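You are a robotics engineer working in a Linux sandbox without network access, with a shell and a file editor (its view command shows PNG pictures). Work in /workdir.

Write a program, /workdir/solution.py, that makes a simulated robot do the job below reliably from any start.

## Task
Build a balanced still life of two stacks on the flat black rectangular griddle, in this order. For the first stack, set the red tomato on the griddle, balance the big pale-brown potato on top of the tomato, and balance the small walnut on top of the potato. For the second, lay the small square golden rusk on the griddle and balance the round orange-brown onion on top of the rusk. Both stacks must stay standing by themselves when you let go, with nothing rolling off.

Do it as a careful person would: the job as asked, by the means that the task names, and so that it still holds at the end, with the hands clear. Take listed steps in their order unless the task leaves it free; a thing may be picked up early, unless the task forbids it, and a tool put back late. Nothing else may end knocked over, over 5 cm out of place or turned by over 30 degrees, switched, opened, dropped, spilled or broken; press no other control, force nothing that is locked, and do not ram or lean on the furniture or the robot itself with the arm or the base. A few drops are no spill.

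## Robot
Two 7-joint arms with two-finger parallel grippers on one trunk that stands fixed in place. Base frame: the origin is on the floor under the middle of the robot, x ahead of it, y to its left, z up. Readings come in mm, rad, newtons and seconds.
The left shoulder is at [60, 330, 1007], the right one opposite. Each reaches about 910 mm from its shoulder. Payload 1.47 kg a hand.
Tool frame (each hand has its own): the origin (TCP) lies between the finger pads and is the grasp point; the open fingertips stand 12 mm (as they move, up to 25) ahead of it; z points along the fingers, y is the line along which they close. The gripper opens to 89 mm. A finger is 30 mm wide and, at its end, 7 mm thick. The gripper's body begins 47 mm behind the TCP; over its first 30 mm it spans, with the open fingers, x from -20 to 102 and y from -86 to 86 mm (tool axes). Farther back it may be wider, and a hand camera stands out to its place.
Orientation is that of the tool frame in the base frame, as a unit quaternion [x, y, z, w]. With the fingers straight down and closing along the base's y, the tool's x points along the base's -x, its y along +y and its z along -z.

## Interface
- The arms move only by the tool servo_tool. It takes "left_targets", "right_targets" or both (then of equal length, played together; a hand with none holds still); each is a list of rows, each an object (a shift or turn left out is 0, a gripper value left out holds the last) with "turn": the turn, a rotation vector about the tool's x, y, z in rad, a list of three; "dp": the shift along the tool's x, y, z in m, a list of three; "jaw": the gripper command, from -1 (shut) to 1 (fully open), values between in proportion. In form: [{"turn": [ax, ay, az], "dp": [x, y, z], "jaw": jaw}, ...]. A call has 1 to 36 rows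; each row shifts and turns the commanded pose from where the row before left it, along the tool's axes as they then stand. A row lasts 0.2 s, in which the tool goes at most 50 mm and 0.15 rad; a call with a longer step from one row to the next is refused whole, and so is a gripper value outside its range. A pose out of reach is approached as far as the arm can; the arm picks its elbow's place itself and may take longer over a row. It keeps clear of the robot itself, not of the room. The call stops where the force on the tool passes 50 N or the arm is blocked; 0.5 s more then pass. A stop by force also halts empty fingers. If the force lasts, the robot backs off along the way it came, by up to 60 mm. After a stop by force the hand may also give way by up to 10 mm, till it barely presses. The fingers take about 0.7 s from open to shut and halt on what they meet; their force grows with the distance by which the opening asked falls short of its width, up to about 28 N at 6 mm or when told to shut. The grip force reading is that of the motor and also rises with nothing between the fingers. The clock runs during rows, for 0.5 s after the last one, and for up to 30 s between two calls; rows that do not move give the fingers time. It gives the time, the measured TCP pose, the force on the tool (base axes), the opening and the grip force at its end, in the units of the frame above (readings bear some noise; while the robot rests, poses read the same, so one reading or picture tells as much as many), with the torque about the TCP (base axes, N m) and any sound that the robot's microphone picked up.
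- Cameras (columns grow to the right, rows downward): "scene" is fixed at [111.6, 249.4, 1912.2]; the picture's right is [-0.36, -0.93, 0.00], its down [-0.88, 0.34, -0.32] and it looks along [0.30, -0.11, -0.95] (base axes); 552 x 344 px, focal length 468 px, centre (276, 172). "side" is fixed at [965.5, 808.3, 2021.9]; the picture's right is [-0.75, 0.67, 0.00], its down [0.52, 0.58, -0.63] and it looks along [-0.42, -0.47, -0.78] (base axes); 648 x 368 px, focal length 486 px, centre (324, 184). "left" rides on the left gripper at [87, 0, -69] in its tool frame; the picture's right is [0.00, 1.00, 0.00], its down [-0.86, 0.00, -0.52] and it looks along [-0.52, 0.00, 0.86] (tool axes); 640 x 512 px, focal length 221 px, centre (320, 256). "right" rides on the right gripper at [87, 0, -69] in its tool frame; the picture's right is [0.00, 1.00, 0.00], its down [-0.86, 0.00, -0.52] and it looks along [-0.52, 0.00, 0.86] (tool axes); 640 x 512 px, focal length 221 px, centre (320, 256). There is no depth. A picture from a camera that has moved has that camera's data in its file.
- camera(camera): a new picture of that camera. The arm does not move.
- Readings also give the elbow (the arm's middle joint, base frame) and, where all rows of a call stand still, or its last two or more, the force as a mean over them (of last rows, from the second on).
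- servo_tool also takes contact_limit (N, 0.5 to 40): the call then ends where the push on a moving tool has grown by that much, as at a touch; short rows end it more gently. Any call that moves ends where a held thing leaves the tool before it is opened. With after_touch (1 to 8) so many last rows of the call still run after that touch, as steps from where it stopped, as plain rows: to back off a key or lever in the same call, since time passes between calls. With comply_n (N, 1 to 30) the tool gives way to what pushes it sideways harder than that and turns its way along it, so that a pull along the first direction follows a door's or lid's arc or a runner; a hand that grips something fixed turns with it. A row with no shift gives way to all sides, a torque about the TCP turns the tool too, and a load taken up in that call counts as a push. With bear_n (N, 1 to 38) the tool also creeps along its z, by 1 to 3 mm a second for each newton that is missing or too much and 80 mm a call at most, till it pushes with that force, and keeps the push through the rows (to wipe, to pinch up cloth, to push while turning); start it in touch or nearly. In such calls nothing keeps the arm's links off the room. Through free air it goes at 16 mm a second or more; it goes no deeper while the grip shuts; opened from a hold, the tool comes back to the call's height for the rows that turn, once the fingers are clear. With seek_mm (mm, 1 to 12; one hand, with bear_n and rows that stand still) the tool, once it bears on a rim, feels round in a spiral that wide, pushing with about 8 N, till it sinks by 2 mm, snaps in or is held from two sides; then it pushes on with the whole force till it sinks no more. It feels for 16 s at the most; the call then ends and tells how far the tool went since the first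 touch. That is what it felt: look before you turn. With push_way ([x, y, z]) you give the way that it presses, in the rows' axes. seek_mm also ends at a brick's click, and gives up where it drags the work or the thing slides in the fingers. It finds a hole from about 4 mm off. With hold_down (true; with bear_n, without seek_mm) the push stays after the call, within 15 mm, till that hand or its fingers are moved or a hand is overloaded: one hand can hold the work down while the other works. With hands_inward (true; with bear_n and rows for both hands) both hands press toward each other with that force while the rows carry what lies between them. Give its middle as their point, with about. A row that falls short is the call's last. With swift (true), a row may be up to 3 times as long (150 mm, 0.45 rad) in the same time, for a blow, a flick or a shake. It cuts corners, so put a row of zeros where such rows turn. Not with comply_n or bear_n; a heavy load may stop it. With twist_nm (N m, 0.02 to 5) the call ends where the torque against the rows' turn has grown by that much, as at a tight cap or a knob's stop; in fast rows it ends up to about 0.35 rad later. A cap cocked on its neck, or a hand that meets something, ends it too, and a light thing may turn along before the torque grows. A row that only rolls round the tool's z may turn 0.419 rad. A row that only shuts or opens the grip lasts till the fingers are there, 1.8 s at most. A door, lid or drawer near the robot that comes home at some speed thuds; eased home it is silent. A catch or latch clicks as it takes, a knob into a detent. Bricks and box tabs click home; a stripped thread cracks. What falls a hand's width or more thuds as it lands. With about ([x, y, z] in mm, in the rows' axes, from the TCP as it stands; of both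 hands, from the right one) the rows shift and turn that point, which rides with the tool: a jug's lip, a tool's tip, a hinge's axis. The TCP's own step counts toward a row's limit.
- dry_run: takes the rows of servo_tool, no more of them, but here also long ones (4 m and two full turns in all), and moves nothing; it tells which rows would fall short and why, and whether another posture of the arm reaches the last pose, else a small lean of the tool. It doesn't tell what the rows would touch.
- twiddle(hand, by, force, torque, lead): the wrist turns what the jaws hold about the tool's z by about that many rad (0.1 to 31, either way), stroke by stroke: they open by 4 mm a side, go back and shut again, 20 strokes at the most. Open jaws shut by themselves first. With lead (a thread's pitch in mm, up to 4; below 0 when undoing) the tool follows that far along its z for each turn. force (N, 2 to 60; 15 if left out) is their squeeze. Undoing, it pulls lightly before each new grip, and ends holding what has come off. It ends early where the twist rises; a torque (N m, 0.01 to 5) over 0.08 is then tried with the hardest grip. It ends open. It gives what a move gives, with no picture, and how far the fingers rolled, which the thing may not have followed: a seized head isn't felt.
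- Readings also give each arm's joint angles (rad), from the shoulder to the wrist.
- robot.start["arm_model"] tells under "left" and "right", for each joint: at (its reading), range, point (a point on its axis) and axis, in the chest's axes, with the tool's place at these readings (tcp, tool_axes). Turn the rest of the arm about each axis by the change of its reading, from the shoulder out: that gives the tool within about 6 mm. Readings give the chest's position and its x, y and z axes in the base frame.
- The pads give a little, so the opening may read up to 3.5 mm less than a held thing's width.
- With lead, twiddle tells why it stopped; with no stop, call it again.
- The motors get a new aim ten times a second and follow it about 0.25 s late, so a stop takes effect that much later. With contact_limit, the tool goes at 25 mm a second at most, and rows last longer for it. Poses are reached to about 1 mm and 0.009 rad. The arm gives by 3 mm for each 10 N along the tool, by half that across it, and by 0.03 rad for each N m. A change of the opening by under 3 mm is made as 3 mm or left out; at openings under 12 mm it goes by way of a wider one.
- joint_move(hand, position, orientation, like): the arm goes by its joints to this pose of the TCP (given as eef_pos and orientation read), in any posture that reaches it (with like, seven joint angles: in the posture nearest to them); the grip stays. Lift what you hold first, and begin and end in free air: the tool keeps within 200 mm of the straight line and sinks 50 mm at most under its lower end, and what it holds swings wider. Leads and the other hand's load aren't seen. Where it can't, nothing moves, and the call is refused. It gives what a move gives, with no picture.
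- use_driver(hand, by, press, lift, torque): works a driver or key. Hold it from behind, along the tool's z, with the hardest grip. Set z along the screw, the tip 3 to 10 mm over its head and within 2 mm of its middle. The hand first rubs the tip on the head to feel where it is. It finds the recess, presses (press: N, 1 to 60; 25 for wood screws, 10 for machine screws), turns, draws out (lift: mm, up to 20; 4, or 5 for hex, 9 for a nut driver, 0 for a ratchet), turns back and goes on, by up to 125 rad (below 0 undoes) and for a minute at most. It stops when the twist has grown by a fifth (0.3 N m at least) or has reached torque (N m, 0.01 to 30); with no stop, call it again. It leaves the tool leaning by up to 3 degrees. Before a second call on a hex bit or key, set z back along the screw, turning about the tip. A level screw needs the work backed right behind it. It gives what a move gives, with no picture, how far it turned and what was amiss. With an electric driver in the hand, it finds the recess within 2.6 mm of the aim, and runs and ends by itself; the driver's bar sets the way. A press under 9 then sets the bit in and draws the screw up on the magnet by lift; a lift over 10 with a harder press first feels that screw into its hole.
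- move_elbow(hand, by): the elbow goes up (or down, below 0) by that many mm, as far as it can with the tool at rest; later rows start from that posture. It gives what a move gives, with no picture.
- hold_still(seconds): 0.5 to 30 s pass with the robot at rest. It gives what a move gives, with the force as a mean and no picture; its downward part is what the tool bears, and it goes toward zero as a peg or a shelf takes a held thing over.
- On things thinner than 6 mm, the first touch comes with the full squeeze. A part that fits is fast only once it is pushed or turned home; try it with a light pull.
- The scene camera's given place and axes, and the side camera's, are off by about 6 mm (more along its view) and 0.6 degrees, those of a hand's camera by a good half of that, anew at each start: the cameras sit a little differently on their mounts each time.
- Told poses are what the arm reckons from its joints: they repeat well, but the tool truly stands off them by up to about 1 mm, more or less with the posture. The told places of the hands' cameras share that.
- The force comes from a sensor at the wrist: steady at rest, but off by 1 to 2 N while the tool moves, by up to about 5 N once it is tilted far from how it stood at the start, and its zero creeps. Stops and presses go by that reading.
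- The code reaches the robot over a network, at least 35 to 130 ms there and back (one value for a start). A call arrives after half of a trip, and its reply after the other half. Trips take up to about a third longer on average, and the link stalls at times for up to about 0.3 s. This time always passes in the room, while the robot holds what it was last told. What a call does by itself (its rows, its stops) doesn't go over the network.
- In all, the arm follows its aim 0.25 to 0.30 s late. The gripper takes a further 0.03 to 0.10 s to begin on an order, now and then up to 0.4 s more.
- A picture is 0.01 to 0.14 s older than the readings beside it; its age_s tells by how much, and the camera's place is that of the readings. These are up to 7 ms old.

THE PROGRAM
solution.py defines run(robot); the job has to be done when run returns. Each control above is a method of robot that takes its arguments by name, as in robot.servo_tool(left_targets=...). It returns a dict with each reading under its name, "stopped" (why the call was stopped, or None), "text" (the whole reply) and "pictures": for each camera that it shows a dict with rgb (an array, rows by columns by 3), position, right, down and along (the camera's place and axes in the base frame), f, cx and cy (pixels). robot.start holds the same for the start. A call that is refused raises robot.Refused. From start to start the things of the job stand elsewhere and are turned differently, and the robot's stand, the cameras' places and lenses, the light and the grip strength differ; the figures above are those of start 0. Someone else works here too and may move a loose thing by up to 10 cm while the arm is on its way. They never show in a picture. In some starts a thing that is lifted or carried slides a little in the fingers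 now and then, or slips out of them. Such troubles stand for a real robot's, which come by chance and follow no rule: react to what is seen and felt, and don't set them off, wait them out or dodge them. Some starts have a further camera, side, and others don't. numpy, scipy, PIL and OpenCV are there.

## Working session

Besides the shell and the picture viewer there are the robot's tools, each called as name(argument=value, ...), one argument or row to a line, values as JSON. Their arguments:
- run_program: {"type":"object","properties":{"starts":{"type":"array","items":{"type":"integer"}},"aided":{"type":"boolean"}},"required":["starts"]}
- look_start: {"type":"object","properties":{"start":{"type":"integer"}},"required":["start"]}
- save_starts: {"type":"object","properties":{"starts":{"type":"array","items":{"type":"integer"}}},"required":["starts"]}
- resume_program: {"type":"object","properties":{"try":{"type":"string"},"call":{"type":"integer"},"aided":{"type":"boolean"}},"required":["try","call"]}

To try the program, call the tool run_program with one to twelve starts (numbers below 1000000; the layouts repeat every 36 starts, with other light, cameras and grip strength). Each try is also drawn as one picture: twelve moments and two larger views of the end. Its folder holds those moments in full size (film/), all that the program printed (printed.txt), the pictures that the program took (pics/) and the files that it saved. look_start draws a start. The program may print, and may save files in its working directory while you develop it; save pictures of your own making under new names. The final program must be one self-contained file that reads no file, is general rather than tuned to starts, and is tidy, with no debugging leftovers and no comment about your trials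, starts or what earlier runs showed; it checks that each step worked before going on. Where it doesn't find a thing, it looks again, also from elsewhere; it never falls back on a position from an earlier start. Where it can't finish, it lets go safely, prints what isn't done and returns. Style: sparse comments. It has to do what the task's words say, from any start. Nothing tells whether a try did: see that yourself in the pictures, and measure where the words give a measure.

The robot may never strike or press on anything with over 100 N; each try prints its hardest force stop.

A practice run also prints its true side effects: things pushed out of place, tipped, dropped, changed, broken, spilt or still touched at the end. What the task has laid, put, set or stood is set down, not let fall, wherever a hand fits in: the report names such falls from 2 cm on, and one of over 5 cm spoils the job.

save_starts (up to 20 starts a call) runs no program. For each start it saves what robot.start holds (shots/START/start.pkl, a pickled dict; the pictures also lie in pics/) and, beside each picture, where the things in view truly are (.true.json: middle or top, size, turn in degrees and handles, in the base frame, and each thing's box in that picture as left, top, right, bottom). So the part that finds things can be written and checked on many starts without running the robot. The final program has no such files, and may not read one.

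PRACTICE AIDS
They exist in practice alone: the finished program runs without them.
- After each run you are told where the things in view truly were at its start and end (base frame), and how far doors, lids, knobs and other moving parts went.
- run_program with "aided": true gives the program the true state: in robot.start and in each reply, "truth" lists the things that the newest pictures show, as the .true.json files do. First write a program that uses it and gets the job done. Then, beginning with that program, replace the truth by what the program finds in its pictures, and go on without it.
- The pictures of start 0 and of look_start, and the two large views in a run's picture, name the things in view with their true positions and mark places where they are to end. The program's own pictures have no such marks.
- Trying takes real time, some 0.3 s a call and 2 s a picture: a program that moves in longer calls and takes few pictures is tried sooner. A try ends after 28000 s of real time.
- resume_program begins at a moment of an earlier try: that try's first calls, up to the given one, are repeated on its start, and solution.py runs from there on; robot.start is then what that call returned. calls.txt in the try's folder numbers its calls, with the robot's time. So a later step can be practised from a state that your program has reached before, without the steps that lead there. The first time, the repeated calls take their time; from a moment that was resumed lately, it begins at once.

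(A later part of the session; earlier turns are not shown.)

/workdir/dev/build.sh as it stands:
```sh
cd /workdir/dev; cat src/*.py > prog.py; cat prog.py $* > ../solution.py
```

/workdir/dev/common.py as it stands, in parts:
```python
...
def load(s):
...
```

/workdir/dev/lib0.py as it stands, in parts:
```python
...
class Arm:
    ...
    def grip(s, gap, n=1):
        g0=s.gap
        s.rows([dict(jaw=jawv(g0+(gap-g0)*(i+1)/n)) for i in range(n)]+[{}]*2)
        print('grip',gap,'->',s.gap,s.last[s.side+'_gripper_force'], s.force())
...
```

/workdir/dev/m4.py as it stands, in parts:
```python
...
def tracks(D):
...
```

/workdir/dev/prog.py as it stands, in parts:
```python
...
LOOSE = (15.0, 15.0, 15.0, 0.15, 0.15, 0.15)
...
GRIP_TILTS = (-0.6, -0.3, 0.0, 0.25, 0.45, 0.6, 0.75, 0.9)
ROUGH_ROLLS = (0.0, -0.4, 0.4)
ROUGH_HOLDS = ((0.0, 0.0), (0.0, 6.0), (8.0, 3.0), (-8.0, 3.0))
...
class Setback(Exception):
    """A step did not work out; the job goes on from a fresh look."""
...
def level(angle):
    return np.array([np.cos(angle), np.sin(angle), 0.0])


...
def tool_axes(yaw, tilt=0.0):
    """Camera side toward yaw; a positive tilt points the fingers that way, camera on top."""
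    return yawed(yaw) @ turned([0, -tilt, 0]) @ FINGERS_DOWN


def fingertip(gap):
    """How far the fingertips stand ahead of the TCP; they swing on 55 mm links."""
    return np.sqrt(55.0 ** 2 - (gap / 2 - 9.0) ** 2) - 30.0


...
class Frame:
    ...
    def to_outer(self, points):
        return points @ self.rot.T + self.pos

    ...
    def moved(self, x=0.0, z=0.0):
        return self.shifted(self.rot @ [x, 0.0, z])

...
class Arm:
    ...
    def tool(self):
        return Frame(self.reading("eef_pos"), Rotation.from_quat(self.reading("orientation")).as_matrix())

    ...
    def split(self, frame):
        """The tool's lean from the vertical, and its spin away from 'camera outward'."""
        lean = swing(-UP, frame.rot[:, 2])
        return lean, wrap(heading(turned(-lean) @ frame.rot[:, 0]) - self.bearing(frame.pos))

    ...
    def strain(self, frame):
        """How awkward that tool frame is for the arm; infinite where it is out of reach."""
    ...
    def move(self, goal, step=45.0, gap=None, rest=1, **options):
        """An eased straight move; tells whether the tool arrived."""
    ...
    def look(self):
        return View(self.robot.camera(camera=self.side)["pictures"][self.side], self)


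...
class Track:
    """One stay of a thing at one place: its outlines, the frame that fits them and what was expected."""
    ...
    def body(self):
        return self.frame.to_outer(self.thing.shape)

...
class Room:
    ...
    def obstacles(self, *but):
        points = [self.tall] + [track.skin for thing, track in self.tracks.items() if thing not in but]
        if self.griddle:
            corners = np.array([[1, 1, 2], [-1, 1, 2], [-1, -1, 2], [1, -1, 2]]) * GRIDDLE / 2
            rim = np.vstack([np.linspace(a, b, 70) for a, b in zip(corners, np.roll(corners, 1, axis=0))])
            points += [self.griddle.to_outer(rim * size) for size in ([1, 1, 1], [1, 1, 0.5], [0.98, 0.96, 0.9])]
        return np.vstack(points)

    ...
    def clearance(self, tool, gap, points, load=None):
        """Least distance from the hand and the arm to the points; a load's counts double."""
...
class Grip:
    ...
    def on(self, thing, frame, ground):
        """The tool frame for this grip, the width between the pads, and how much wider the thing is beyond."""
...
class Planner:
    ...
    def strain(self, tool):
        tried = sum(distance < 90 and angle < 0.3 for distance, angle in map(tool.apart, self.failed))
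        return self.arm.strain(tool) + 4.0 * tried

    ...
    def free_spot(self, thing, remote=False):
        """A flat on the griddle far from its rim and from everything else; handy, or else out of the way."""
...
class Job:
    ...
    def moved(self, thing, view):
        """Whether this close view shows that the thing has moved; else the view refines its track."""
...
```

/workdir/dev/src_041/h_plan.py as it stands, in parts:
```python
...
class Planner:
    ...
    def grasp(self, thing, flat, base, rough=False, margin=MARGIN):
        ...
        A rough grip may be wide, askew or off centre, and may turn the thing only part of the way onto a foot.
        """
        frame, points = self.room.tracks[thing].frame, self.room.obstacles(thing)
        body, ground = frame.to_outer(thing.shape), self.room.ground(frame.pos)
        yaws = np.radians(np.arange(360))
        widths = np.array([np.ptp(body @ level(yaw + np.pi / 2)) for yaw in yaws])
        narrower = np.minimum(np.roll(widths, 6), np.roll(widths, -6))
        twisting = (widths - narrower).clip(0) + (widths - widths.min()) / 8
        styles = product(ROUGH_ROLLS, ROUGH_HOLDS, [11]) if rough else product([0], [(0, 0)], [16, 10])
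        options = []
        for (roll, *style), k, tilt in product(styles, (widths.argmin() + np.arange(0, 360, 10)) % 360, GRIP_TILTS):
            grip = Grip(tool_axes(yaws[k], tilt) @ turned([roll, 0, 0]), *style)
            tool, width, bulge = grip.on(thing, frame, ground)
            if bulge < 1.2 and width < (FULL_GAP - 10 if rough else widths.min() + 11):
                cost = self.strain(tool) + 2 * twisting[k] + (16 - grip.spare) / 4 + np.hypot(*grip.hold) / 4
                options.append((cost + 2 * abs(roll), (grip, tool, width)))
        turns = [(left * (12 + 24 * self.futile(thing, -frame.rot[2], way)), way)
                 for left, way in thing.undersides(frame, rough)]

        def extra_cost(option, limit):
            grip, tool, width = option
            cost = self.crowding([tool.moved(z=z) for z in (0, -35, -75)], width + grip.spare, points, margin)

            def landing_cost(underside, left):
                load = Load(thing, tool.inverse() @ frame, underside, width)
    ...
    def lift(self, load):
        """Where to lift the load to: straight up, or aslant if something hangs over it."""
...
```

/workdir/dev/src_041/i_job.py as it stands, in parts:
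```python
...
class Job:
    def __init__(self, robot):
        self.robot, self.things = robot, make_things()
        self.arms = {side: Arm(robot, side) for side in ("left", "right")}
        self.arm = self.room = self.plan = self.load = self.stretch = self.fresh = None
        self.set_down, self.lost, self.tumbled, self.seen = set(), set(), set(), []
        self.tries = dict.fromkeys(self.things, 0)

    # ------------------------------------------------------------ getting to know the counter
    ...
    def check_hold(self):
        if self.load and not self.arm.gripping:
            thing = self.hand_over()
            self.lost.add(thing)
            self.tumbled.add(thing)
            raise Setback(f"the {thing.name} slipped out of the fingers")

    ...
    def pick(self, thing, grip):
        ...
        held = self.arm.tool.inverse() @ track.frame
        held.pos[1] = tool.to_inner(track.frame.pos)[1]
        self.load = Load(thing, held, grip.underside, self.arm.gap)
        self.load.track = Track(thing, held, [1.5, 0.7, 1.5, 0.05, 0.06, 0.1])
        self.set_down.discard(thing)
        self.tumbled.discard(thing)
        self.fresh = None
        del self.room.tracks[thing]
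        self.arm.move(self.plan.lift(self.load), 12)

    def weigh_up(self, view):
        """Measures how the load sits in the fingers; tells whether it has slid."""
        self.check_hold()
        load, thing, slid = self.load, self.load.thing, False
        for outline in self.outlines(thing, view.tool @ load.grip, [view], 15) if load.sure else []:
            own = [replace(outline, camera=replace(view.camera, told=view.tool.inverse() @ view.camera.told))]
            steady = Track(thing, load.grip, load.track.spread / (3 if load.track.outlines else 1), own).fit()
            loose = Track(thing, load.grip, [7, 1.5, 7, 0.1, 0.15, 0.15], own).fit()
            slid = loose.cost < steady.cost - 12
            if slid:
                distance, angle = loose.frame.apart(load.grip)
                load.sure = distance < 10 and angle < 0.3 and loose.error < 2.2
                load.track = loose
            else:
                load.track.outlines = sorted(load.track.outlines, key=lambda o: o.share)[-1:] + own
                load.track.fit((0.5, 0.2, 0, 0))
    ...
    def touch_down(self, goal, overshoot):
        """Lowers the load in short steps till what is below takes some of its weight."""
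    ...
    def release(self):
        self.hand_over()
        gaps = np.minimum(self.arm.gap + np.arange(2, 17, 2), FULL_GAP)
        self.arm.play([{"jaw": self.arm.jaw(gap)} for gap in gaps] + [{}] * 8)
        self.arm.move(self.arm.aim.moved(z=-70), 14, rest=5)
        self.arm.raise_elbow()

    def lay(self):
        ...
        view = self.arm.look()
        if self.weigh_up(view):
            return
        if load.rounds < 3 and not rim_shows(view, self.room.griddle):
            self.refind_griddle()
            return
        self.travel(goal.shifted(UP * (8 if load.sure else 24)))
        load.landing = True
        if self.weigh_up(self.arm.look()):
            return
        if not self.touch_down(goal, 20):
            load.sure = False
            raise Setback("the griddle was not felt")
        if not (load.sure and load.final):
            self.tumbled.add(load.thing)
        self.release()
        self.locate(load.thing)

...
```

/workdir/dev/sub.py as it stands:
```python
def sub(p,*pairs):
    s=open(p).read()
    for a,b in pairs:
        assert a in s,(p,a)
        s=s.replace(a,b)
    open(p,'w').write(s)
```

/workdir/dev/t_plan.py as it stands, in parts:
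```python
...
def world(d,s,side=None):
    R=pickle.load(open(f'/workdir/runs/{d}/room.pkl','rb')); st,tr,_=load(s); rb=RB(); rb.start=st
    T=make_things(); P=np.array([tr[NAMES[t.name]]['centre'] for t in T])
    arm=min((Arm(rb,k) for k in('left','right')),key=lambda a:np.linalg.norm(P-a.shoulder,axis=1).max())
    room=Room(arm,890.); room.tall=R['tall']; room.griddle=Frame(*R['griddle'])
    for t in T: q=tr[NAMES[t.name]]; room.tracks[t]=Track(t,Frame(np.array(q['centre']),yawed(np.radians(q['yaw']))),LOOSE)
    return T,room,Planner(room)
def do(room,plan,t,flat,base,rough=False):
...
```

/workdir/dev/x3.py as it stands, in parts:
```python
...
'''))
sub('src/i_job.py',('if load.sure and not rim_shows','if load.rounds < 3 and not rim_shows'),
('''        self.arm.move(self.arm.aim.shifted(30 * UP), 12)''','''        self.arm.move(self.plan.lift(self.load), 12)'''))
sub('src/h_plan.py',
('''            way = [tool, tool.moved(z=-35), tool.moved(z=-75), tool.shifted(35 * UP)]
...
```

```bash
cd /workdir/runs; for f in 0[1-4]*/log.txt; do grep -H -B1 -A1 "SLID\|slipped out\|left the tool" $f | grep -v "route\|^--" | sed 's/.log.txt[-:] *[0-9]* */ /' | sed 's/ err \[[^]]*\]//; s/ e[0-9.]* sh [0-9. ]*grip/ grip/; s/lean \[.*|//' | cut -c1-150; done | grep -v "^02[5-9]_start236\|^03._start236" | tail -70
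```

```text
019_start28 621 move FAIL [550. 226. 986.]  injected
019_start28 621 travel SETBACK the onion slipped out of the fingers
019_start28 641 study #124 True onion at [815. 360. 919.] dyaw 0 tilt 1/16 n4 e1.00 lean 1 
019_start4 203 set_gap 52.6 -> 60.8 F 21.4
019_start4 205 move FAIL [329. 126. 961.]  stopped in row 5 (left hand): the held thing left the tool; the commanded pose is now the measured one
019_start4 205 weigh_up SETBACK the potato slipped out of the fingers
019_start4 216 elbow [-128.  310. 1237.] [ 47.9 109.9  17. ] tool [ 0.3  0.8 -0.3] 0.003 1.5s None
019_start4 802 weigh_up #138 SLID at [606. 196. 936.] dyaw 0 tilt 2/2 grip [-0.5 -0.1 22.5] F17.8 gap 44.6
019_start4 802 weigh_up #139 at [606. 196. 936.] dyaw 0 tilt 3/2 grip [-0.5 -0.1 22.5] F17.8 gap 44.6
019_start8 132 move FAIL [400. 198. 965.]  injected
019_start8 132 travel SETBACK the tomato slipped out of the fingers
019_start8 163 study #33 True tomato at [421. 203. 916.] dyaw -120 tilt 166/173 n4 e1.24 lean 166 
019_start8 277 weigh_up #49 SLID at [436. 238. 924.] dyaw 20 tilt 24/28 grip [-2.6 -0.3 16.7] F6.5 gap 47.4
019_start8 277 weigh_up #50 at [436. 238. 924.] dyaw 21 tilt 24/28 grip [-2.6 -0.3 16.9] F6.5 gap 47.4
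019_start8 362 move FAIL [377. 223. 961.]  injected
019_start8 362 travel SETBACK the potato slipped out of the fingers
019_start8 389 study #68 True potato at [264. 270. 912.] dyaw -125 tilt 166/167 n4 e1.28 lean 166 
019_start8 509 refind_griddle [551.  236.4 890.2]
019_start8 509 weigh_up #88 SLID at [ 628.  309. 1153.] dyaw -134 tilt 121/122 grip [ 0.2 -3.5 28.2] F14.9 gap 58.2
019_start8 516 elbow [  47.   86. 1177.] [ 72.2 166.2 110.9] tool [-0.2  0.1 -0.2] 0.002 2.3s None
019_start8 775 move FAIL [702. 312. 971.]  injected
019_start8 775 travel SETBACK the onion slipped out of the fingers
019_start8 783 elbow [ 275.  246. 1194.] [-3.9 32.1 16. ] tool [-0.2  0.3  0.5] 0.002 1.3s None
019_start8 1011 move FAIL [557. 333. 964.]  injected
019_start8 1011 travel SETBACK the rusk slipped out of the fingers
019_start8 1035 elbow [ 235.  178. 1193.] [ 7.1 37.  19.9] tool [ 0.  -0.1  0.1] 0.002 1.3s None
019_start8 1108 weigh_up #184 SLID at [575. 219. 944.] dyaw 3 tilt 158/154 grip [-10.9   0.7  20. ] F17.5 gap 35.8
019_start8 1108 weigh_up #185 at [575. 219. 944.] dyaw 1 tilt 160/154 grip [-11.1   0.9  19.8] F17.5 gap 35.8
020_start32 142 weigh_up #29 SLID at [412. 233. 951.] dyaw -5 tilt 6/5 grip [-2.4 -0.2 15.2] F8.3 gap 45.2
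020_start32 142 weigh_up #30 at [412. 233. 952.] dyaw -7 tilt 8/5 grip [-1.9 -0.1 14.6] F8.3 gap 45.2
020_start33 204 set_gap 57.9 -> 62.8 F 15.2
020_start33 206 weigh_up #40 SLID at [295. 173. 942.] dyaw 0 tilt 1/3 grip [ 5.9 -0.4 16.6] F14.7 gap 59.5
020_start33 384 refind_griddle [548.8 237.  890.5]
020_start33 384 weigh_up #74 SLID at [ 599.  341. 1161.] dyaw 0 tilt 26/27 grip [ 0.7 -0.3 22.3] F17.0 gap 36.0
020_start33 388 weigh_up #75 at [564. 237. 940.] dyaw 0 tilt 0/1 grip [ 0.3 -0.6 24.3] F16.9 gap 36.0
020_start34 276 weigh_up #53 at [320. 337. 935.] dyaw 1 tilt 0/0 grip [-1.3 -0.  18.2] F16.6 gap 36.3
020_start34 280 weigh_up #54 SLID at [ 448.  259. 1037.] dyaw -2 tilt 1/3 grip [ 1.8  0.5 14.5] F16.9 gap 36.3
020_start34 280 weigh_up #55 at [ 448.  259. 1037.] dyaw -2 tilt 2/3 grip [ 2.   0.6 14.3] F16.9 gap 36.3
020_start35 182 weigh_up #40 at [ 266. -129.  943.] dyaw 0 tilt 0/3 grip [ 0.7 -0.6  5.9] F17.5 gap 56.0
020_start35 186 weigh_up #41 SLID at [ 449. -231.  996.] dyaw 0 tilt 4/3 grip [ 2.  -0.7  6.4] F16.6 gap 55.6
020_start35 186 weigh_up #42 at [ 449. -231.  996.] dyaw 0 tilt 4/3 grip [ 1.9 -0.7  6.3] F16.6 gap 55.6
020_start35 327 set_gap 33.1 -> 36.0 F 18.1
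020_start35 328 weigh_up #68 SLID UNSURE at [ 749. -281.  933.] dyaw -178 tilt 0/0 grip [-4.4 -0.1 17.5] F17.2 gap 36.0
020_start42 130 set_gap 40.5 -> 42.8 F 6.3
020_start42 132 weigh_up #28 SLID at [261. 300. 933.] dyaw 3 tilt 6/7 grip [-6.  -1.9 21.7] F6.1 gap 42.8
020_start57 158 set_gap 49.9 -> 56.3 F 19.7
020_start57 160 move FAIL [275. 117. 950.]  stopped in row 5 (left hand): the held thing left the tool; the commanded pose is now the measured one
020_start57 160 weigh_up SETBACK the potato slipped out of the fingers
020_start57 177 elbow [-114.  407. 1236.] [43. 41. 11.] tool [ 0.2  0.  -0.3] 0.002 1.1s None
021_start47 153 weigh_up #29 SLID at [383. 270. 946.] dyaw 0 tilt 14/5 grip [-4.2 -3.  19.8] F5.5 gap 42.7
021_start47 153 weigh_up #30 at [383. 270. 946.] dyaw 2 tilt 15/5 grip [-4.4 -3.  19.9] F5.5 gap 42.7
021_start69 192 set_gap 57.9 -> 64.4 F 27.1
021_start69 195 weigh_up #40 SLID at [295. 172. 942.] dyaw 0 tilt 2/4 grip [ 3.9 -0.7 16.4] F17.0 gap 59.9
024_start251 313 set_gap 33.1 -> 36.0 F 5.4
024_start251 315 weigh_up #66 SLID UNSURE at [ 748.6 -280.2  926.1] yaw -112 tilt 8 grip [-7.5 -0.3 23.9] F18.4 gap 36.0
041_start272 102 set_gap 44.3 -> 43.5 F 22.2
041_start272 102 move FAIL [349. -39. 954.]  stopped in row 2 (right hand): the held thing left the tool; the commanded pose is now the measured one
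041_start272 102 weigh_up #28 SLID at [348.8 -39.4 909.6] yaw 4 tilt 0 grip [ 0.4  0.4 19.4] F2.7 gap 45.5
041_start357 198 set_gap 57.9 -> 64.5 F 17.1
041_start357 200 weigh_up #40 SLID at [292.9 171.2 942. ] yaw -109 tilt 2 grip [ 3.6 -0.3 16.3] F14.6 gap 60.9
041_start357 204 move FAIL [334. 193. 994.]  stopped in row 10 (left hand): the held thing left the tool; the commanded pose is now the measured one
041_start357 204 travel SETBACK the potato slipped out of the fingers
041_start357 209 elbow [ -32.  515. 1221.] [-18.9 -17.8   6. ] tool [ 0.2 -0.1 -0.2] 0.003 1.0s None
041_start357 371 weigh_up #66 at [655.7 243.8 947.4] yaw 138 tilt 165 grip [-0.2  0.1 18.4] F20.9 gap 56.1
041_start357 375 weigh_up #67 SLID at [554.9 240.4 957.8] yaw 179 tilt 112 grip [-1.8  1.5 19.5] F18.4 gap 55.2
041_start357 375 weigh_up #68 at [554.9 240.4 957.9] yaw 179 tilt 112 grip [-1.8  1.6 19.5] F18.4 gap 55.2
041_start357 863 weigh_up #149 SLID at [561.1 233.7 987.2] yaw -11 tilt 2 grip [-0.6  1.2  0. ] F23.4 gap 64.0
041_start357 863 weigh_up #150 at [561.1 233.6 987.2] yaw -11 tilt 2 grip [-0.6  1.3 -0. ] F23.4 gap 64.0
046_start70 209 set_gap 50.0 -> 56.4 F 16.5
046_start70 211 weigh_up #40 SLID UNSURE at [329. 115. 920.] dyaw 0 tilt 0/1 grip [-0.6 -0.3 28.7] F16.8 gap 54.1
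```

```bash
cd /workdir/dev; cat rl.py; echo ------; cat t_all.py; echo ------; grep -n -A22 "^def hand_boxes" prog.py; ls *.pkl | tr '\n' ' '
```

```text
"load a logged run"
from common import *
from prog import *
import os,re
np.set_printoptions(precision=2,suppress=True,linewidth=200)
NAMES=dict(tomato='tomato',potato='potato',walnut='walnut',rusk='hard rusk',onion='onion')
class FA:
    def __init__(s): s.lens_error=np.zeros(7)
class Run:
    def __init__(s,d):
        s.d=d='/workdir/runs/'+d; s.P=pickle.load(open(d+'/pics.pkl','rb')); s.fa=FA(); s.fa.lens_error=s.P[-1]['lens']
        s.F=[f for f in sorted(glob.glob(d+'/pics/*.png'),key=lambda f:int(os.path.basename(f).split('_')[0])) if re.search('(left|right).png',f) and not os.path.basename(f).startswith('000')]
        assert len(s.F)==len(s.P),(len(s.F),len(s.P))
    def view(s,n):
        p=dict(s.P[n]); p['rgb']=cv2.imread(s.F[n])[...,::-1]; s.fa.tool=Frame(p['pos'],p['R']); s.fa.gap=p['gap']; return View(p,s.fa)
    def truth(s,n,name):
        for k in range(n,-1,-1):
            for t in s.P[k]['truth'] or []:
                if t['name']==NAMES.get(name,name): return Frame(np.array(t['centre']),yawed(np.radians(t['yaw'])))
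TH={t.name:t for t in make_things()}
def overlay(view,o,track,n=240):
    v=o.camera; c=v.project(track.frame.pos); r=np.abs(v.project(track.body)-c).max()*1.3; k=n/2/r
    M=np.array([[k,0,n/2-k*c[0]],[0,k,n/2-k*c[1]]]); im=cv2.warpAffine(np.clip(view.balanced()*1.3,0,255).astype(np.uint8),M,(n,n),flags=cv2.INTER_CUBIC)
    cv2.polylines(im,[cv2.convexHull((((v.project(track.body)-c)*k+n/2)*16).astype(np.int32))],True,(0,128,255),1,cv2.LINE_AA,4)
    for q in (v.centre+v.f*o.rays[:,:2]/o.rays[:,2:]-c)*k+n/2: cv2.circle(im,(int(round(q[0])),int(round(q[1]))),0,(0,255,0),-1)
    return im
------
from t_plan import *
best={}
for d in sorted(glob.glob('/workdir/runs/01[3-9]_start*/room.pkl')+glob.glob('/workdir/runs/02*_start*/room.pkl')):
    d=d.split('/')[3]; best[int(d.split('start')[1])]=d
part=int(sys.argv[1])
for s in sorted(best)[part::2]:
    if s<36: dry(best[s],s)
------
521:def hand_boxes(gap):
522-    """The hand as boxes in the tool frame: fingers first, then links, body, camera and wrist."""
523-    half, tip = gap / 2, fingertip(gap)
524-    right = [([-15.5, half, tip - 52], [15.5, half + 7, tip]),
525-             ([-10, half, tip - 52], [10, half + 14, tip - 8]),
526-             ([-19, half - 6, tip - 75], [19, half + 26, tip - 48])]
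527-    left = [([lo[0], -hi[1], lo[2]], [hi[0], -lo[1], hi[2]]) for lo, hi in right]
528-    rest = [([-20, -min(86, half + 48), -85], [20, min(86, half + 48), -47]),
529-            ([-40, -70, -155], [40, 70, -72]),
530-            ([62, -24, -100], [108, 24, -47]),
531-            ([0, -14, -160], [80, 14, -85]),
532-            ([-48, -48, -300], [48, 48, -150])]
533-    return np.array(right + left + rest, float)
534-
535-
536-def box_corners(boxes):
537-    return boxes[:, :1] + CORNERS * (boxes[:, 1:] - boxes[:, :1])
538-
539-
540-# ---------------------------------------------------------------- finding the things
541-
542-@dataclass
543-class Blob:
joint0.pkl joint1.pkl onion_nh.pkl onion_tracks.pkl onion_tracks2.pkl potato_tracks.pkl potato_tracks2.pkl rusk_nh.pkl rusk_tracks.pkl rusk_tracks2.pkl stays16.pkl tom0.pkl tomato_tracks.pkl tomato_tracks2.pkl walnut_nh.pkl walnut_tracks.pkl walnut_tracks2.pkl 
```

```bash
cd /workdir/dev; cat t_plan.py; (time python t_all.py 0 > all0.txt) 2>&1 | grep real & python t_all.py 1 > all1.txt; wait; cat all0.txt all1.txt | grep -i "33" | cut -c1-250 | head -8
```

```text
from rl import *
import sys,time
class RB: pass
def world(d,s,side=None):
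    R=pickle.load(open(f'/workdir/runs/{d}/room.pkl','rb')); st,tr,_=load(s); rb=RB(); rb.start=st
    T=make_things(); P=np.array([tr[NAMES[t.name]]['centre'] for t in T])
    arm=min((Arm(rb,k) for k in('left','right')),key=lambda a:np.linalg.norm(P-a.shoulder,axis=1).max())
    room=Room(arm,890.); room.tall=R['tall']; room.griddle=Frame(*R['griddle'])
    for t in T: q=tr[NAMES[t.name]]; room.tracks[t]=Track(t,Frame(np.array(q['centre']),yawed(np.radians(q['yaw']))),LOOSE)
    return T,room,Planner(room)
def do(room,plan,t,flat,base,rough=False):
    arm=room.arm; F=room.tracks[t].frame; t0=time.time(); g=plan.grasp(t,flat,base,rough)
    if not g: return None
    tool,w,_=g.on(t,F,room.ground(F.pos)); cl=room.clearance(tool,w+g.spare,room.obstacles(t)); del room.tracks[t]
    L=Load(t,tool.inverse()@F,g.underside,w); c,yaw=plan.best_yaw(L,flat,base,tool); G=resting_frame(L,*flat,yaw); t2=G@L.grip.inverse()
    arm.aim=tool.shifted(30*UP)
    try: arm.aim=tool; arm.aim=plan.lift(L); z=str((arm.aim.pos-tool.pos).round()[:2]).replace('[0. 0.]','')+'/'.join('%d'%(f.pos[2]-tool.pos[2]) for f in plan.route(staging(t2),w,L))
    except Setback: z=-1
    room.tracks[t]=Track(t,G,LOOSE)
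    return '%s%s d%.1f w%d%s sp%d>%d t%d cl%d c%.1f z%s'%(t.name[0],'R'*rough,fingertip(w)-tool.to_inner(F.to_outer(t.mass_centre))[2],w,'!'*(g.spare<16),np.degrees(arm.split(tool)[1]),np.degrees(arm.split(t2)[1]),np.degrees(np.arcsin(g.rot[2,0])),cl,c,z)+(' lean %d>%d %s'%(np.degrees(t.lean(F)),np.degrees(t.lean(G)),g.hold) if rough else '')+(' %.0fs'%(time.time()-t0) if time.time()-t0>3 else '')
def dry(d,s):
    T,room,plan=world(d,s); out=[]
    for t in T:
        for _ in range(3):
            r=do(room,plan,t,t.base.top(room.tracks[t.base].frame) if t.base else plan.free_spot(t),t.base)
            if r: break
            r=do(room,plan,t,plan.free_spot(t),None,True)
            if r and not t.base: break
            out.append(r or (t is T[3] and do(room,plan,T[4],plan.free_spot(T[4],True),None,True)) or 'NO ROOM'); r='FAIL'
        out.append(r)
    print(s,' | '.join(out),flush=True)
if __name__=='__main__':
    for s in map(int,sys.argv[2:]): dry(f'{sys.argv[1]}_start{s}',s)
real	0m51.031s
20 t d9.3 w46 sp24>-36 t0 cl17 c0.3 z40/40/38 | p d13.4 w58 sp-82>-77 t0 cl40 c1.3 z82 | w d5.0 w34 sp-33>-11 t34 cl15 c0.9 z128 | r d4.3 w45 sp29>24 t25 cl17 c0.7 z40/40/38 | o d12.5 w63 sp-34>45 t42 cl15 c1.5 z40/62
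28 t d9.3 w44 sp133>7 t14 cl23 c0.7 z40/40/39 | p d13.4 w58 sp40>-83 t0 cl39 c1.6 z82 | w d5.0 w36 sp88>12 t25 cl8 c1.0 z40/40/128 | r d4.3 w45 sp-7>-4 t25 cl14 c0.7 z40/40/39 | o d12.5 w63 sp6>16 t25 cl12 c0.7 z40/63
34 t d9.3 w48 sp-88>55 t0 cl28 c0.6 z40/40/39 | p d13.4 w58 sp-23>94 t0 cl13 c1.8 z40/40/82 | w d5.7 w36 sp-92>-34 t-17 cl22 c0.7 z129 | r d8.0 w35 sp-104>-20 t0 cl33 c0.2 z55/55/39 | o d12.5 w65 sp50>20 t25 cl17 c0.8 z40/63
9 t d9.3 w44 sp-51>13 t0 cl34 c0.2 z40/40/41 | p d13.4 w58 sp53>-77 t0 cl40 c1.6 z40/84 | w d5.7 w36 sp-79>-10 t-17 cl23 c0.6 z130 | r d4.3 w35 sp16>14 t25 cl14 c0.7 z40/40/41 | o d12.5 w63 sp33>70 t42 cl11 c1.5 z40/65
11 t d9.3 w44 sp133>16 t14 cl31 c0.7 z40/40 | p d13.4 w58 sp12>105 t0 cl33 c1.9 z83 | w d5.0 w36 sp86>31 t25 cl4 c0.9 z[  2. -14.]55/55/130 | r d5.0 w35 sp-10>5 t14 cl14 c0.4 z55/55/40 | o d12.5 w63 sp-15>6 t34 cl12 c1.0 z40/64
15 t d9.3 w44 sp-76>13 t0 cl22 c0.2 z40/40/39 | p d13.4 w58 sp42>-77 t0 cl19 c1.6 z40/40/82 | w d5.0 w34 sp-33>-11 t25 cl11 c0.7 z128 | r d2.1 w35 sp18>54 t42 cl19 c1.4 z55/55/39 | o d12.5 w62 sp-27>49 t42 cl14 c1.5 z40/63
19 t d9.3 w44 sp-93>7 t14 cl33 c0.7 z40/40/39 | p d13.4 w58 sp52>96 t0 cl40 c1.7 z82 | w d4.1 w36 sp90>59 t51 cl18 c1.8 z128 | r d8.0 w35 sp-107>-19 t0 cl18 c0.2 z55/55/39 | o d12.5 w62 sp9>16 t25 cl20 c0.7 z40/63
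29 t d9.3 w44 sp21>11 t0 cl26 c0.1 z55/55/38 | p d13.4 w58! sp16>-79 t0 cl4 c1.6 z81 | w d5.0 w34 sp-32>-13 t25 cl17 c0.7 z127 | r d4.3 w35 sp-5>-9 t25 cl13 c0.7 z40/40/38 | o d12.2 w65 sp-33>56 t51 cl12 c1.8 z40/40/62
```

```bash
cd /workdir/dev; cat all0.txt all1.txt | sort -n | awk -F'|' '{split($1,a," "); printf "%s:%s\n",a[1],$2}' | sed 's/ z.*//' | paste - - ; cat > t_33.py <<'E'
from t_plan import *
import prog
d=sys.argv[1]; s=int(sys.argv[2])
T,room,plan=world(d,s); t=T[1]
do(room,plan,T[0],plan.free_spot(T[0]),None)
F=room.tracks[t].frame; pts=room.obstacles(t); body=F.to_outer(t.shape)
yaws=np.radians(np.arange(360)); W=np.array([np.ptp(body@level(y+np.pi/2)) for y in yaws]); nar=np.minimum(np.roll(W,6),np.roll(W,-6)); tw=(W-nar).clip(0)+(W-W.min())/8
print('min at',W.argmin(),W.min(), F.pos, room.griddle.pos)
rows=[]
for k in (W.argmin()+np.arange(0,360,10))%360:
  for tilt in GRIP_TILTS:
    for sp in (16,10):
        g=Grip(tool_axes(yaws[k],tilt),(0,0),sp); tool,w,b=g.on(t,F,890.)
        if b<1.2 and w<W.min()+11:
            cl=min(room.clearance(tool.moved(z=z),w+sp,pts) for z in (0,-35,-75))
            c=plan.strain(tool)+2*tw[k]+(16-sp)/4
            if cl>-3 and c<np.inf: rows.append((c+(max(0,24-cl)/8)**2,k,tilt,sp,w,tw[k],cl,plan.strain(tool)))
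for r in sorted(rows)[:22]: print('c%.1f k%d tilt %.2f sp%d w%.1f tw%.2f cl%.1f st%.1f'%r)
E
ls ../runs | grep "start33$"; python t_33.py 020_start33 33
```

```text
0: p d13.4 w58 sp-44>-86 t0 cl13 c1.4	1: p d13.4 w58 sp-44>99 t0 cl28 c2.0
2: p d13.4 w58 sp83>87 t0 cl28 c1.5	3: p d13.4 w58 sp54>89 t0 cl40 c1.6
4: p d13.4 w58 sp44>-82 t0 cl40 c1.6	5: p d13.4 w58 sp-40>102 t0 cl27 c2.0
6: p d13.4 w58 sp-10>92 t0 cl31 c1.8	7: p d13.4 w58 sp54>-91 t0 cl40 c1.7
8: p d13.4 w58 sp-1>96 t0 cl27 c1.8	9: p d13.4 w58 sp53>-77 t0 cl40 c1.6
10: p d13.4 w58 sp-37>91 t0 cl40 c1.8	11: p d13.4 w58 sp12>105 t0 cl33 c1.9
12: p d13.4 w58 sp-59>-78 t0 cl27 c1.3	13: p d13.4 w58 sp-64>-83 t0 cl18 c1.4
14: p d13.4 w58 sp42>95 t0 cl40 c1.7	15: p d13.4 w58 sp42>-77 t0 cl19 c1.6
16: p d13.4 w58 sp39>104 t0 cl40 c1.8	17: p d13.4 w58 sp47>-83 t0 cl40 c1.6
18: p d13.4 w58 sp-48>-77 t0 cl23 c1.3	19: p d13.4 w58 sp52>96 t0 cl40 c1.7
20: p d13.4 w58 sp-82>-77 t0 cl40 c1.3	21: p d13.4 w58 sp-46>-84 t0 cl15 c1.4
22: p d13.4 w58 sp39>-82 t0 cl40 c1.6	23: p d13.4 w58 sp-4>-82 t0 cl23 c1.5
24: p d13.4 w58 sp10>-77 t0 cl30 c1.4	25: p d13.4 w58 sp54>-91 t0 cl40 c1.7
26: p d13.4 w58 sp-85>-87 t0 cl28 c1.4	27: p d13.4 w58 sp7>93 t0 cl37 c1.8
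28: p d13.4 w58 sp40>-83 t0 cl39 c1.6	29: p d13.4 w58! sp16>-79 t0 cl4 c1.6
30: p d13.4 w58 sp54>89 t0 cl40 c1.6	31: p d13.4 w58 sp-57>99 t0 cl25 c2.0
32: p d13.4 w58 sp53>-92 t0 cl40 c1.8	33: p d9.0 w66 sp92>-115 t51 cl5 c3.1
34: p d13.4 w58 sp-23>94 t0 cl13 c1.8	35: p d13.4 w58 sp-82>-89 t0 cl40 c1.5
020_start33
min at 265 58.41359858853306 [291. 165. 914.] [548.82 235.   890.46]
c11.0 k265 tilt 0.00 sp16 w58.4 tw0.00 cl-2.2 st0.2
c11.3 k265 tilt 0.00 sp10 w58.4 tw0.00 cl-0.7 st0.2
c11.6 k85 tilt 0.00 sp16 w58.4 tw0.00 cl-2.2 st0.9
c11.7 k265 tilt -0.30 sp10 w58.4 tw0.00 cl-0.7 st0.7
c11.8 k265 tilt -0.60 sp10 w58.4 tw0.00 cl-0.2 st1.1
c11.9 k265 tilt -0.30 sp16 w58.4 tw0.00 cl-2.8 st0.7
c12.0 k85 tilt 0.00 sp10 w58.4 tw0.00 cl-0.7 st0.9
c12.0 k55 tilt 0.90 sp16 w66.3 tw2.45 cl5.7 st1.9
c12.1 k265 tilt -0.60 sp16 w58.4 tw0.00 cl-2.5 st1.1
c12.3 k265 tilt 0.25 sp10 w58.4 tw0.00 cl-1.0 st1.0
c12.3 k85 tilt 0.25 sp10 w58.4 tw0.00 cl-0.7 st1.3
c12.4 k85 tilt 0.25 sp16 w58.4 tw0.00 cl-2.7 st1.3
c12.4 k85 tilt 0.45 sp10 w58.4 tw0.00 cl-0.5 st1.6
c12.5 k85 tilt 0.60 sp10 w58.4 tw0.00 cl-0.2 st1.8
c12.5 k85 tilt 0.75 sp10 w58.4 tw0.00 cl0.0 st2.0
c12.6 k55 tilt 0.75 sp16 w66.3 tw2.45 cl4.3 st1.6
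c12.7 k85 tilt 0.45 sp16 w58.4 tw0.00 cl-2.7 st1.6
c12.7 k85 tilt 0.90 sp10 w58.4 tw0.00 cl0.0 st2.3
c12.8 k85 tilt 0.60 sp16 w58.4 tw0.00 cl-2.5 st1.8
c13.0 k85 tilt 0.75 sp16 w58.4 tw0.00 cl-2.5 st2.0
c13.0 k55 tilt 0.90 sp10 w66.3 tw2.45 cl6.6 st1.9
c13.2 k85 tilt -0.30 sp10 w58.4 tw0.00 cl-1.0 st1.9
```

```bash
cd /workdir/dev; python - <<'E'
from sub import sub
sub('src/h_plan.py',
("""        styles = product(ROUGH_ROLLS, ROUGH_HOLDS, [11]) if rough else product([0], [(0, 0)], [16, 10])
""","""        holds = sorted({(0.0, 0.0), (0.0, max(0.0, 0.2 * thing.width - 7.5))})
        styles = product(ROUGH_ROLLS, ROUGH_HOLDS, [11]) if rough else product([0], holds, [16, 10])
"""),
("""                cost = self.strain(tool) + 2 * twisting[k] + (16 - grip.spare) / 4 + np.hypot(*grip.hold) / 4
                options.append((cost + 2 * abs(roll), (grip, tool, width)))
""","""                cost = self.strain(tool) + 2 * twisting[k] + (16 - grip.spare) / 4 + 2 * abs(roll)
                options.append((cost + np.hypot(*grip.hold) / (4 if rough else 1.8), (grip, tool, width)))
"""))
sub('src/i_job.py',
("""        self.tries = dict.fromkeys(self.things, 0)
""","""        self.tries, self.slides = dict.fromkeys(self.things, 0), dict.fromkeys(self.things, 0)
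"""),
("""        self.arm.move(self.plan.lift(self.load), 12)

""","""        self.arm.move(self.plan.lift(self.load), 12)
        if not self.arm.gripping or self.weigh_up(self.arm.look()):
            self.plan.failed.append(tool)
            self.put_back(tool)

    def put_back(self, tool):
        \"\"\"A load that slides as it is lifted may fall on the way, so it is set down for another grip.\"\"\"
        self.check_hold()
        thing = self.load.thing
        self.slides[thing] += 1
        if self.slides[thing] <= 2:
            self.touch_down(tool, 1)
            self.release()
            self.tumbled.add(thing)
            raise Setback(f"the {thing.name} slid in the fingers")

"""),
("""        self.weigh_up(self.arm.look())
        if load.final and load.sure and load.thing.base""","""        if load.rounds > 1:
            self.weigh_up(self.arm.look())
        if load.final and load.sure and load.thing.base"""))
E
sh build.sh drv.py; python t_all.py 0 > new0.txt & python t_all.py 1 > new1.txt; wait; python - <<'E'
import re
def rd(*f): return {int(l.split()[0]):[re.sub(r' \d+s$','',x.strip()) for x in l.split(' ',1)[1].split('|')] for g in f for l in open(g)}
a,b=rd('all0.txt','all1.txt'),rd('new0.txt','new1.txt')
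for s in sorted(a):
    if a[s]!=b[s]: print(s,[(x,y) for x,y in zip(a[s],b[s]) if x!=y])
print(a[35])
E
sed -n '/grasp rusk/,/release rusk/p' ../runs/024_start251/log.txt | cut -c1-170
```

```text
['t d9.3 w48 sp0>51 t0 cl21 c0.3 z40/40/38', 'p d13.4 w58 sp-82>-89 t0 cl40 c1.5 z40/40/81', 'w d5.0 w34 sp-33>-9 t25 cl15 c0.7 z127', 'r d4.3 w43 sp63>22 t25 cl14 c0.8 z40/40/38', 'o d12.5 w63 sp-24>53 t42 cl17 c1.5 z62']
 548  289 grasp rusk spin 63 tilt 25 roll 0 spare 16 hold (0, 0) turn 0 of 0 flat [ 567.9 -306.4  892.6]
 555  293 moved #63 False rusk at [ 748.4 -282.3  901.4] yaw -92 tilt 0 n4 e0.74
 559  295 moved #64 False rusk at [ 748.5 -282.2  901.3] yaw -92 tilt 0 n5 e0.75
 563  298 moved #65 False rusk at [ 748.5 -282.2  901.3] yaw -93 tilt 0 n6 e1.01
 569  301 set_gap 39.5 -> 39.1 F 0.1
 571  302 set_gap 42.4 -> 42.5 F 0.0
 573  304 set_gap 38.3 -> 38.4 F 0.1
 576  305 set_gap 41.7 -> 41.3 F 0.1
 579  307 set_gap 36.9 -> 37.2 F 0.0
 581  308 set_gap 40.5 -> 40.3 F 0.0
 584  310 set_gap 35.1 -> 36.0 F 0.4
 586  311 set_gap 39.3 -> 40.1 F 0.0
 588  313 set_gap 33.1 -> 36.0 F 5.4
 593  315 weigh_up #66 SLID UNSURE at [ 748.6 -280.2  926.1] yaw -112 tilt 8 e0.66 sh 0.64 grip [-7.5 -0.3 23.9] F18.4 gap 36.0
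 593  315 route from 950 via [960, 960] -> [ 538. -357.  966.]
 603  320 weigh_up #67 UNSURE at [ 539.6 -352.4  940.1] yaw -119 tilt 7 e0.66 sh 0.64 grip [-7.5 -0.3 23.9] F18.8 gap 36.0
 606  321 weigh_up #68 UNSURE at [ 567.4 -305.1  929.7] yaw -119 tilt 7 e0.66 sh 0.64 grip [-7.5 -0.3 23.9] F18.5 gap 36.0
 644  338 touch_down True off [-0.1  0.7  3.2] F [-0.5 -0.4 -0.4 -0.3 -0.3 -0.4 -0.4 -0.4 -0.5 -0.4 -0.2  1.8]
 644  338 release rusk 
```

```bash
cd /workdir/dev; cat >> t_33.py <<'E'
print()
for sh in (0,3,4,5,6,7,8):
  for sp in (16,10,8):
    g=Grip(tool_axes(yaws[W.argmin()],0),(0,sh),sp); tool,w,b=g.on(t,F,890.)
    print(sh,sp,'w%.1f b%.1f cl%.1f tip %.1f'%(w,b,min(room.clearance(tool.moved(z=z),w+sp,pts) for z in (0,-35,-75)),tool.pos[2]-fingertip(w+sp)-890),end=' | ')
  print()
print(t.mass_centre, (F.to_outer(t.shape)[:,0]).max())
E
python t_33.py 020_start33 33 | tail -9
```

```text
0 16 w58.4 b0.0 cl-2.2 tip 12.2 | 0 10 w58.4 b0.0 cl-0.7 tip 10.6 | 0 8 w58.4 b0.0 cl0.0 tip 10.1 | 
3 16 w58.4 b0.0 cl0.8 tip 15.2 | 3 10 w58.4 b0.0 cl-0.7 tip 13.6 | 3 8 w58.4 b0.0 cl0.0 tip 13.1 | 
4 16 w58.4 b0.0 cl1.8 tip 16.2 | 4 10 w58.4 b0.0 cl0.1 tip 14.6 | 4 8 w58.4 b0.0 cl0.0 tip 14.1 | 
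5 16 w58.4 b0.0 cl2.5 tip 17.2 | 5 10 w58.4 b0.0 cl1.1 tip 15.6 | 5 8 w58.4 b0.0 cl0.6 tip 15.1 | 
6 16 w58.4 b0.0 cl2.5 tip 18.2 | 6 10 w58.4 b0.0 cl2.1 tip 16.6 | 6 8 w58.4 b0.0 cl1.6 tip 16.1 | 
7 16 w58.3 b0.1 cl2.6 tip 19.2 | 7 10 w58.3 b0.1 cl3.1 tip 17.6 | 7 8 w58.3 b0.1 cl2.6 tip 17.1 | 
8 16 w58.3 b0.1 cl2.6 tip 20.2 | 8 10 w58.3 b0.1 cl4.1 tip 18.6 | 8 8 w58.3 b0.1 cl3.6 tip 18.1 | 
[ 0.68 -1.21 -2.29] 320.80508686547773
```

```bash
cd /workdir/dev; python - <<'E'
from sub import sub
sub('src/h_plan.py',
("""        holds = sorted({(0.0, 0.0), (0.0, max(0.0, 0.2 * thing.width - 7.5))})
""","""        holds = ((0.0, 0.0), (0.0, max(9.0, 0.2 * thing.width) - 5.5))
"""),
("""                options.append((cost + np.hypot(*grip.hold) / (4 if rough else 1.8), (grip, tool, width)))
""","""                cost += np.hypot(*grip.hold) / 4 if rough else 3.0 * any(grip.hold)
                options.append((cost, (grip, tool, width)))
"""))
E
sh build.sh drv.py; cat > cmp.py <<'E'
import re
def rd(*f): return {int(l.split()[0]):[re.sub(r' \d+s$','',x.strip()) for x in l.split(' ',1)[1].split('|')] for g in f for l in open(g)}
a,b=rd('all0.txt','all1.txt'),rd('new0.txt','new1.txt')
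for s in sorted(a):
    if a[s]!=b[s]: print(s,[(x,y) for x,y in zip(a[s],b[s]) if x!=y])
E
python t_all.py 0 > new0.txt & python t_all.py 1 > new1.txt; wait; python cmp.py; grep -c " [0-9]*s" new0.txt new1.txt
cat > res70.py <<'E'

_explore=Job.explore
def _ex(j):
    _explore(j); j.set_down.add(j.things[0]); j.lost.add(j.things[1]); j.tumbled.add(j.things[1])
    j.room.tracks[j.things[1]]=Track(j.things[1],Frame(np.array([430.,180.,918.])),LOOSE)
    for t in j.things[2:]: j.tries[t]=99
Job.explore=_ex
E
sed -n 168,181p ../runs/045_start70/calls.txt | tr '\n' ';'
```

```text
33 [('p d9.0 w66 sp92>-115 t51 cl5 c3.1 z70/84', 'p d5.5 w58 sp-59>96 t0 cl2 c1.9 z40/40/82')]
new0.txt:18
new1.txt:18
168 274.3 s camera;169 277.4 s servo_tool;170 280.4 s servo_tool;171 280.4 s camera;172 283.5 s servo_tool;173 286.5 s servo_tool;174 289.5 s servo_tool;175 292.5 s servo_tool;176 292.6 s camera;177 294.1 s servo_tool;178 295.1 s servo_tool;179 295.2 s camera;180 298.2 s servo_tool;181 300.2 s servo_tool;
```

```bash
cd /workdir/dev; sh build.sh drv.py res70.py; python -c "import ast;ast.parse(open('/workdir/solution.py').read())"
```

```text
(no output)
```

resume_program(
  try="045_start70",
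  call=179,
  aided=true,
)

```text
start 70: the program ran to its end; ended at 713 s after 227 calls; force stops 0; side effects: none; picture: runs/047_start70/film.png
truly, at the start (base frame, mm): tomato middle [301.0, 284.0, 911.0], turned -82.0 degrees; iron griddle middle [600.0, 237.0, 901.0], turned 0.0 degrees; potato middle [328.0, 114.0, 914.0], turned -69.0 degrees; walnut middle [319.0, 337.0, 905.0], turned 0.0 degrees; hard rusk middle [681.0, 395.0, 902.0], turned -99.0 degrees; onion middle [801.0, 386.0, 920.0], turned 179.0 degrees; roaster lid middle [430.0, 507.0, 1005.0], turned -160.0 degrees; oval roaster middle [430.0, 507.0, 923.0], turned -160.0 degrees; oven knob middle [679.0, -360.0, 745.0], turned to -0.0 degrees (shut 0.0, open 210.0); front right ring knob middle [679.0, -285.0, 745.0], turned to -0.0 degrees (shut 0.0, open 180.0); back right ring knob middle [679.0, -210.0, 745.0], turned to -0.0 degrees (shut 0.0, open 180.0)
truly, at the end (base frame, mm): tomato middle [490.0, 238.0, 915.0], turned 57.0 degrees; iron griddle middle [600.0, 237.0, 901.0], turned 0.0 degrees; potato middle [488.0, 236.0, 961.0], turned 75.0 degrees; walnut middle [319.0, 337.0, 905.0], turned 0.0 degrees; hard rusk middle [681.0, 395.0, 902.0], turned -99.0 degrees; onion middle [801.0, 386.0, 920.0], turned 179.0 degrees; roaster lid middle [430.0, 507.0, 1005.0], turned -160.0 degrees; oval roaster middle [430.0, 507.0, 923.0], turned -160.0 degrees
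truly, parts that move: oven knob turns from 0 (shut) to 210 (open) degrees: -0 at the start, -0 to -0 on the way, -0 at the end; front right ring knob turns from 0 (shut) to 180 (open) degrees: -0 at the start, -0 to -0 on the way, -0 at the end; back right ring knob turns from 0 (shut) to 180 (open) degrees: -0 at the start, -0 to -0 on the way, -0 at the end; cooker igniter button slides from 0 (shut) to 5 (open) mm: -0 at the start, -0 to -0 on the way, -0 at the end; front left ring knob turns from 0 (shut) to 180 (open) degrees: -0 at the start, -0 to -0 on the way, -0 at the end; back left ring knob turns from 0 (shut) to 180 (open) degrees: -0 at the start, -0 to -0 on the way, -0 at the end
Setback: the potato slipped out of the fingers
Setback: the potato slipped out of the fingers
Not in place: walnut, rusk, onion
```

```bash
cd /workdir/runs; grep -v "elbow\|moved.*False" 047_start70/log.txt | sed -n '11,60p' | sed 's/^ *[0-9]* *//; s/lean \[.*| / /' | cut -c1-175
```

```text
424 study #29 True tomato at [490. 238. 915.] err [-0.4 -0.2 -0.1] dyaw 2 tilt 0/7 n3 e1.60 lean 0 
458 study #33 True potato at [433. 183. 919.] err [-0.3  0.   0.8] dyaw 0 tilt 0/0 n4 e1.24 lean 0 
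458 grasp potato spin -83 tilt 0 roll 0 spare 16 hold (0.0, np.float64(7.916000000000004)) turn 0 of 0 flat [489.8 235.3 936.8]
472 set_gap 49.7 -> 56.8 F 20.4
473 move FAIL [433. 183. 962.]  stopped in row 5 (left hand): the held thing left the tool; the commanded pose is now the measured one
473 pick SETBACK the potato slipped out of the fingers
504 study #41 True potato at [433. 184. 919.] err [-0.3  0.   0.9] dyaw 0 tilt 0/0 n4 e1.34 lean 0 
518 study #44 True tomato at [489. 238. 915.] err [-0.5 -0.  -0.1] dyaw 2 tilt 0/7 n3 e1.65 lean 0 
551 study #48 True potato at [432. 184. 919.] err [-0.6  0.   0.8] dyaw 0 tilt 0/0 n4 e1.15 lean 0 
551 grasp potato spin 97 tilt 0 roll 0 spare 16 hold (0.0, np.float64(7.916000000000004)) turn 0 of 0 flat [489.9 235.5 936.7]
574 set_gap 49.8 -> 56.8 F 21.1
576 move FAIL [433. 185. 962.]  stopped in row 5 (left hand): the held thing left the tool; the commanded pose is now the measured one
576 pick SETBACK the potato slipped out of the fingers
606 study #56 True potato at [432. 183. 919.] err [-0.5  0.2  0.8] dyaw 0 tilt 0/0 n4 e1.07 lean 0 
622 study #59 True tomato at [489. 238. 914.] err [-0.8  0.1 -0.6] dyaw 1 tilt 0/7 n3 e1.30 lean 0 
650 study #63 True potato at [433. 183. 919.] err [-0.5  0.1  0.8] dyaw 0 tilt 0/0 n4 e1.05 lean 0 
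650 grasp potato spin 79 tilt -17 roll 0 spare 16 hold (0.0, np.float64(7.916000000000004)) turn 0 of 0 flat [489.5 235.6 936.3]
671 set_gap 57.9 -> 65.3 F 21.5
673 weigh_up #67 at [432. 181. 947.] err [-0.2  0.6  0.6] dyaw 0 tilt 3/3 e1.03 sh 0.68 grip [-3.7  0.5 14.7] F15.8 gap 62.4
673 route from 959 via [969, 969] -> [ 458.  196. 1010.]
676 weigh_up #68 at [456. 190. 996.] err [-0.2  0.5  0.5] dyaw 0 tilt 8/9 e1.01 sh 0.68 0.69 grip [-3.9  0.7 15. ] F16.2 gap 62.4
676 route from 1009 via [991] -> [490. 241. 981.]
679 weigh_up #69 at [488. 236. 967.] err [0.  0.8 0.5] dyaw -1 tilt 9/9 e0.83 sh 0.69 0.46 grip [-3.9  0.6 14.9] F16.5 gap 62.4
688 touch_down True off [0.2 0.4 0.3] F [-0.9 -1.1 -1.2 -0.8 -0.8  0.4]
688 weigh_up #70 at [488. 235. 961.] err [-0.8  0.4  0.1] dyaw 0 tilt 9/9 e0.96 sh 0.69 0.41 grip [-3.9  0.6 15. ] F15.9 gap 62.1
688 release potato REL [-3.1 -0.8 46. ] yaw 18 tilt 9/7
706 study #73 True potato at [488. 236. 961.] err [-0.3 -0.5 -0.3] dyaw 0 tilt 8/9 n3 e1.12 lean 8 REL [-2.8  0.6 46. ] yaw 18 tilt 9/7
713 end MB 256
```

```bash
cd /workdir/dev; sh build.sh drv.py; tail -3 ../solution.py | cut -c1-100
```

```text
def run(robot):
    try: _run(robot)
    finally: import resource; _log('end MB',resource.getrusage(0).ru_maxrss//1024); pickle.dump(_PIC
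```

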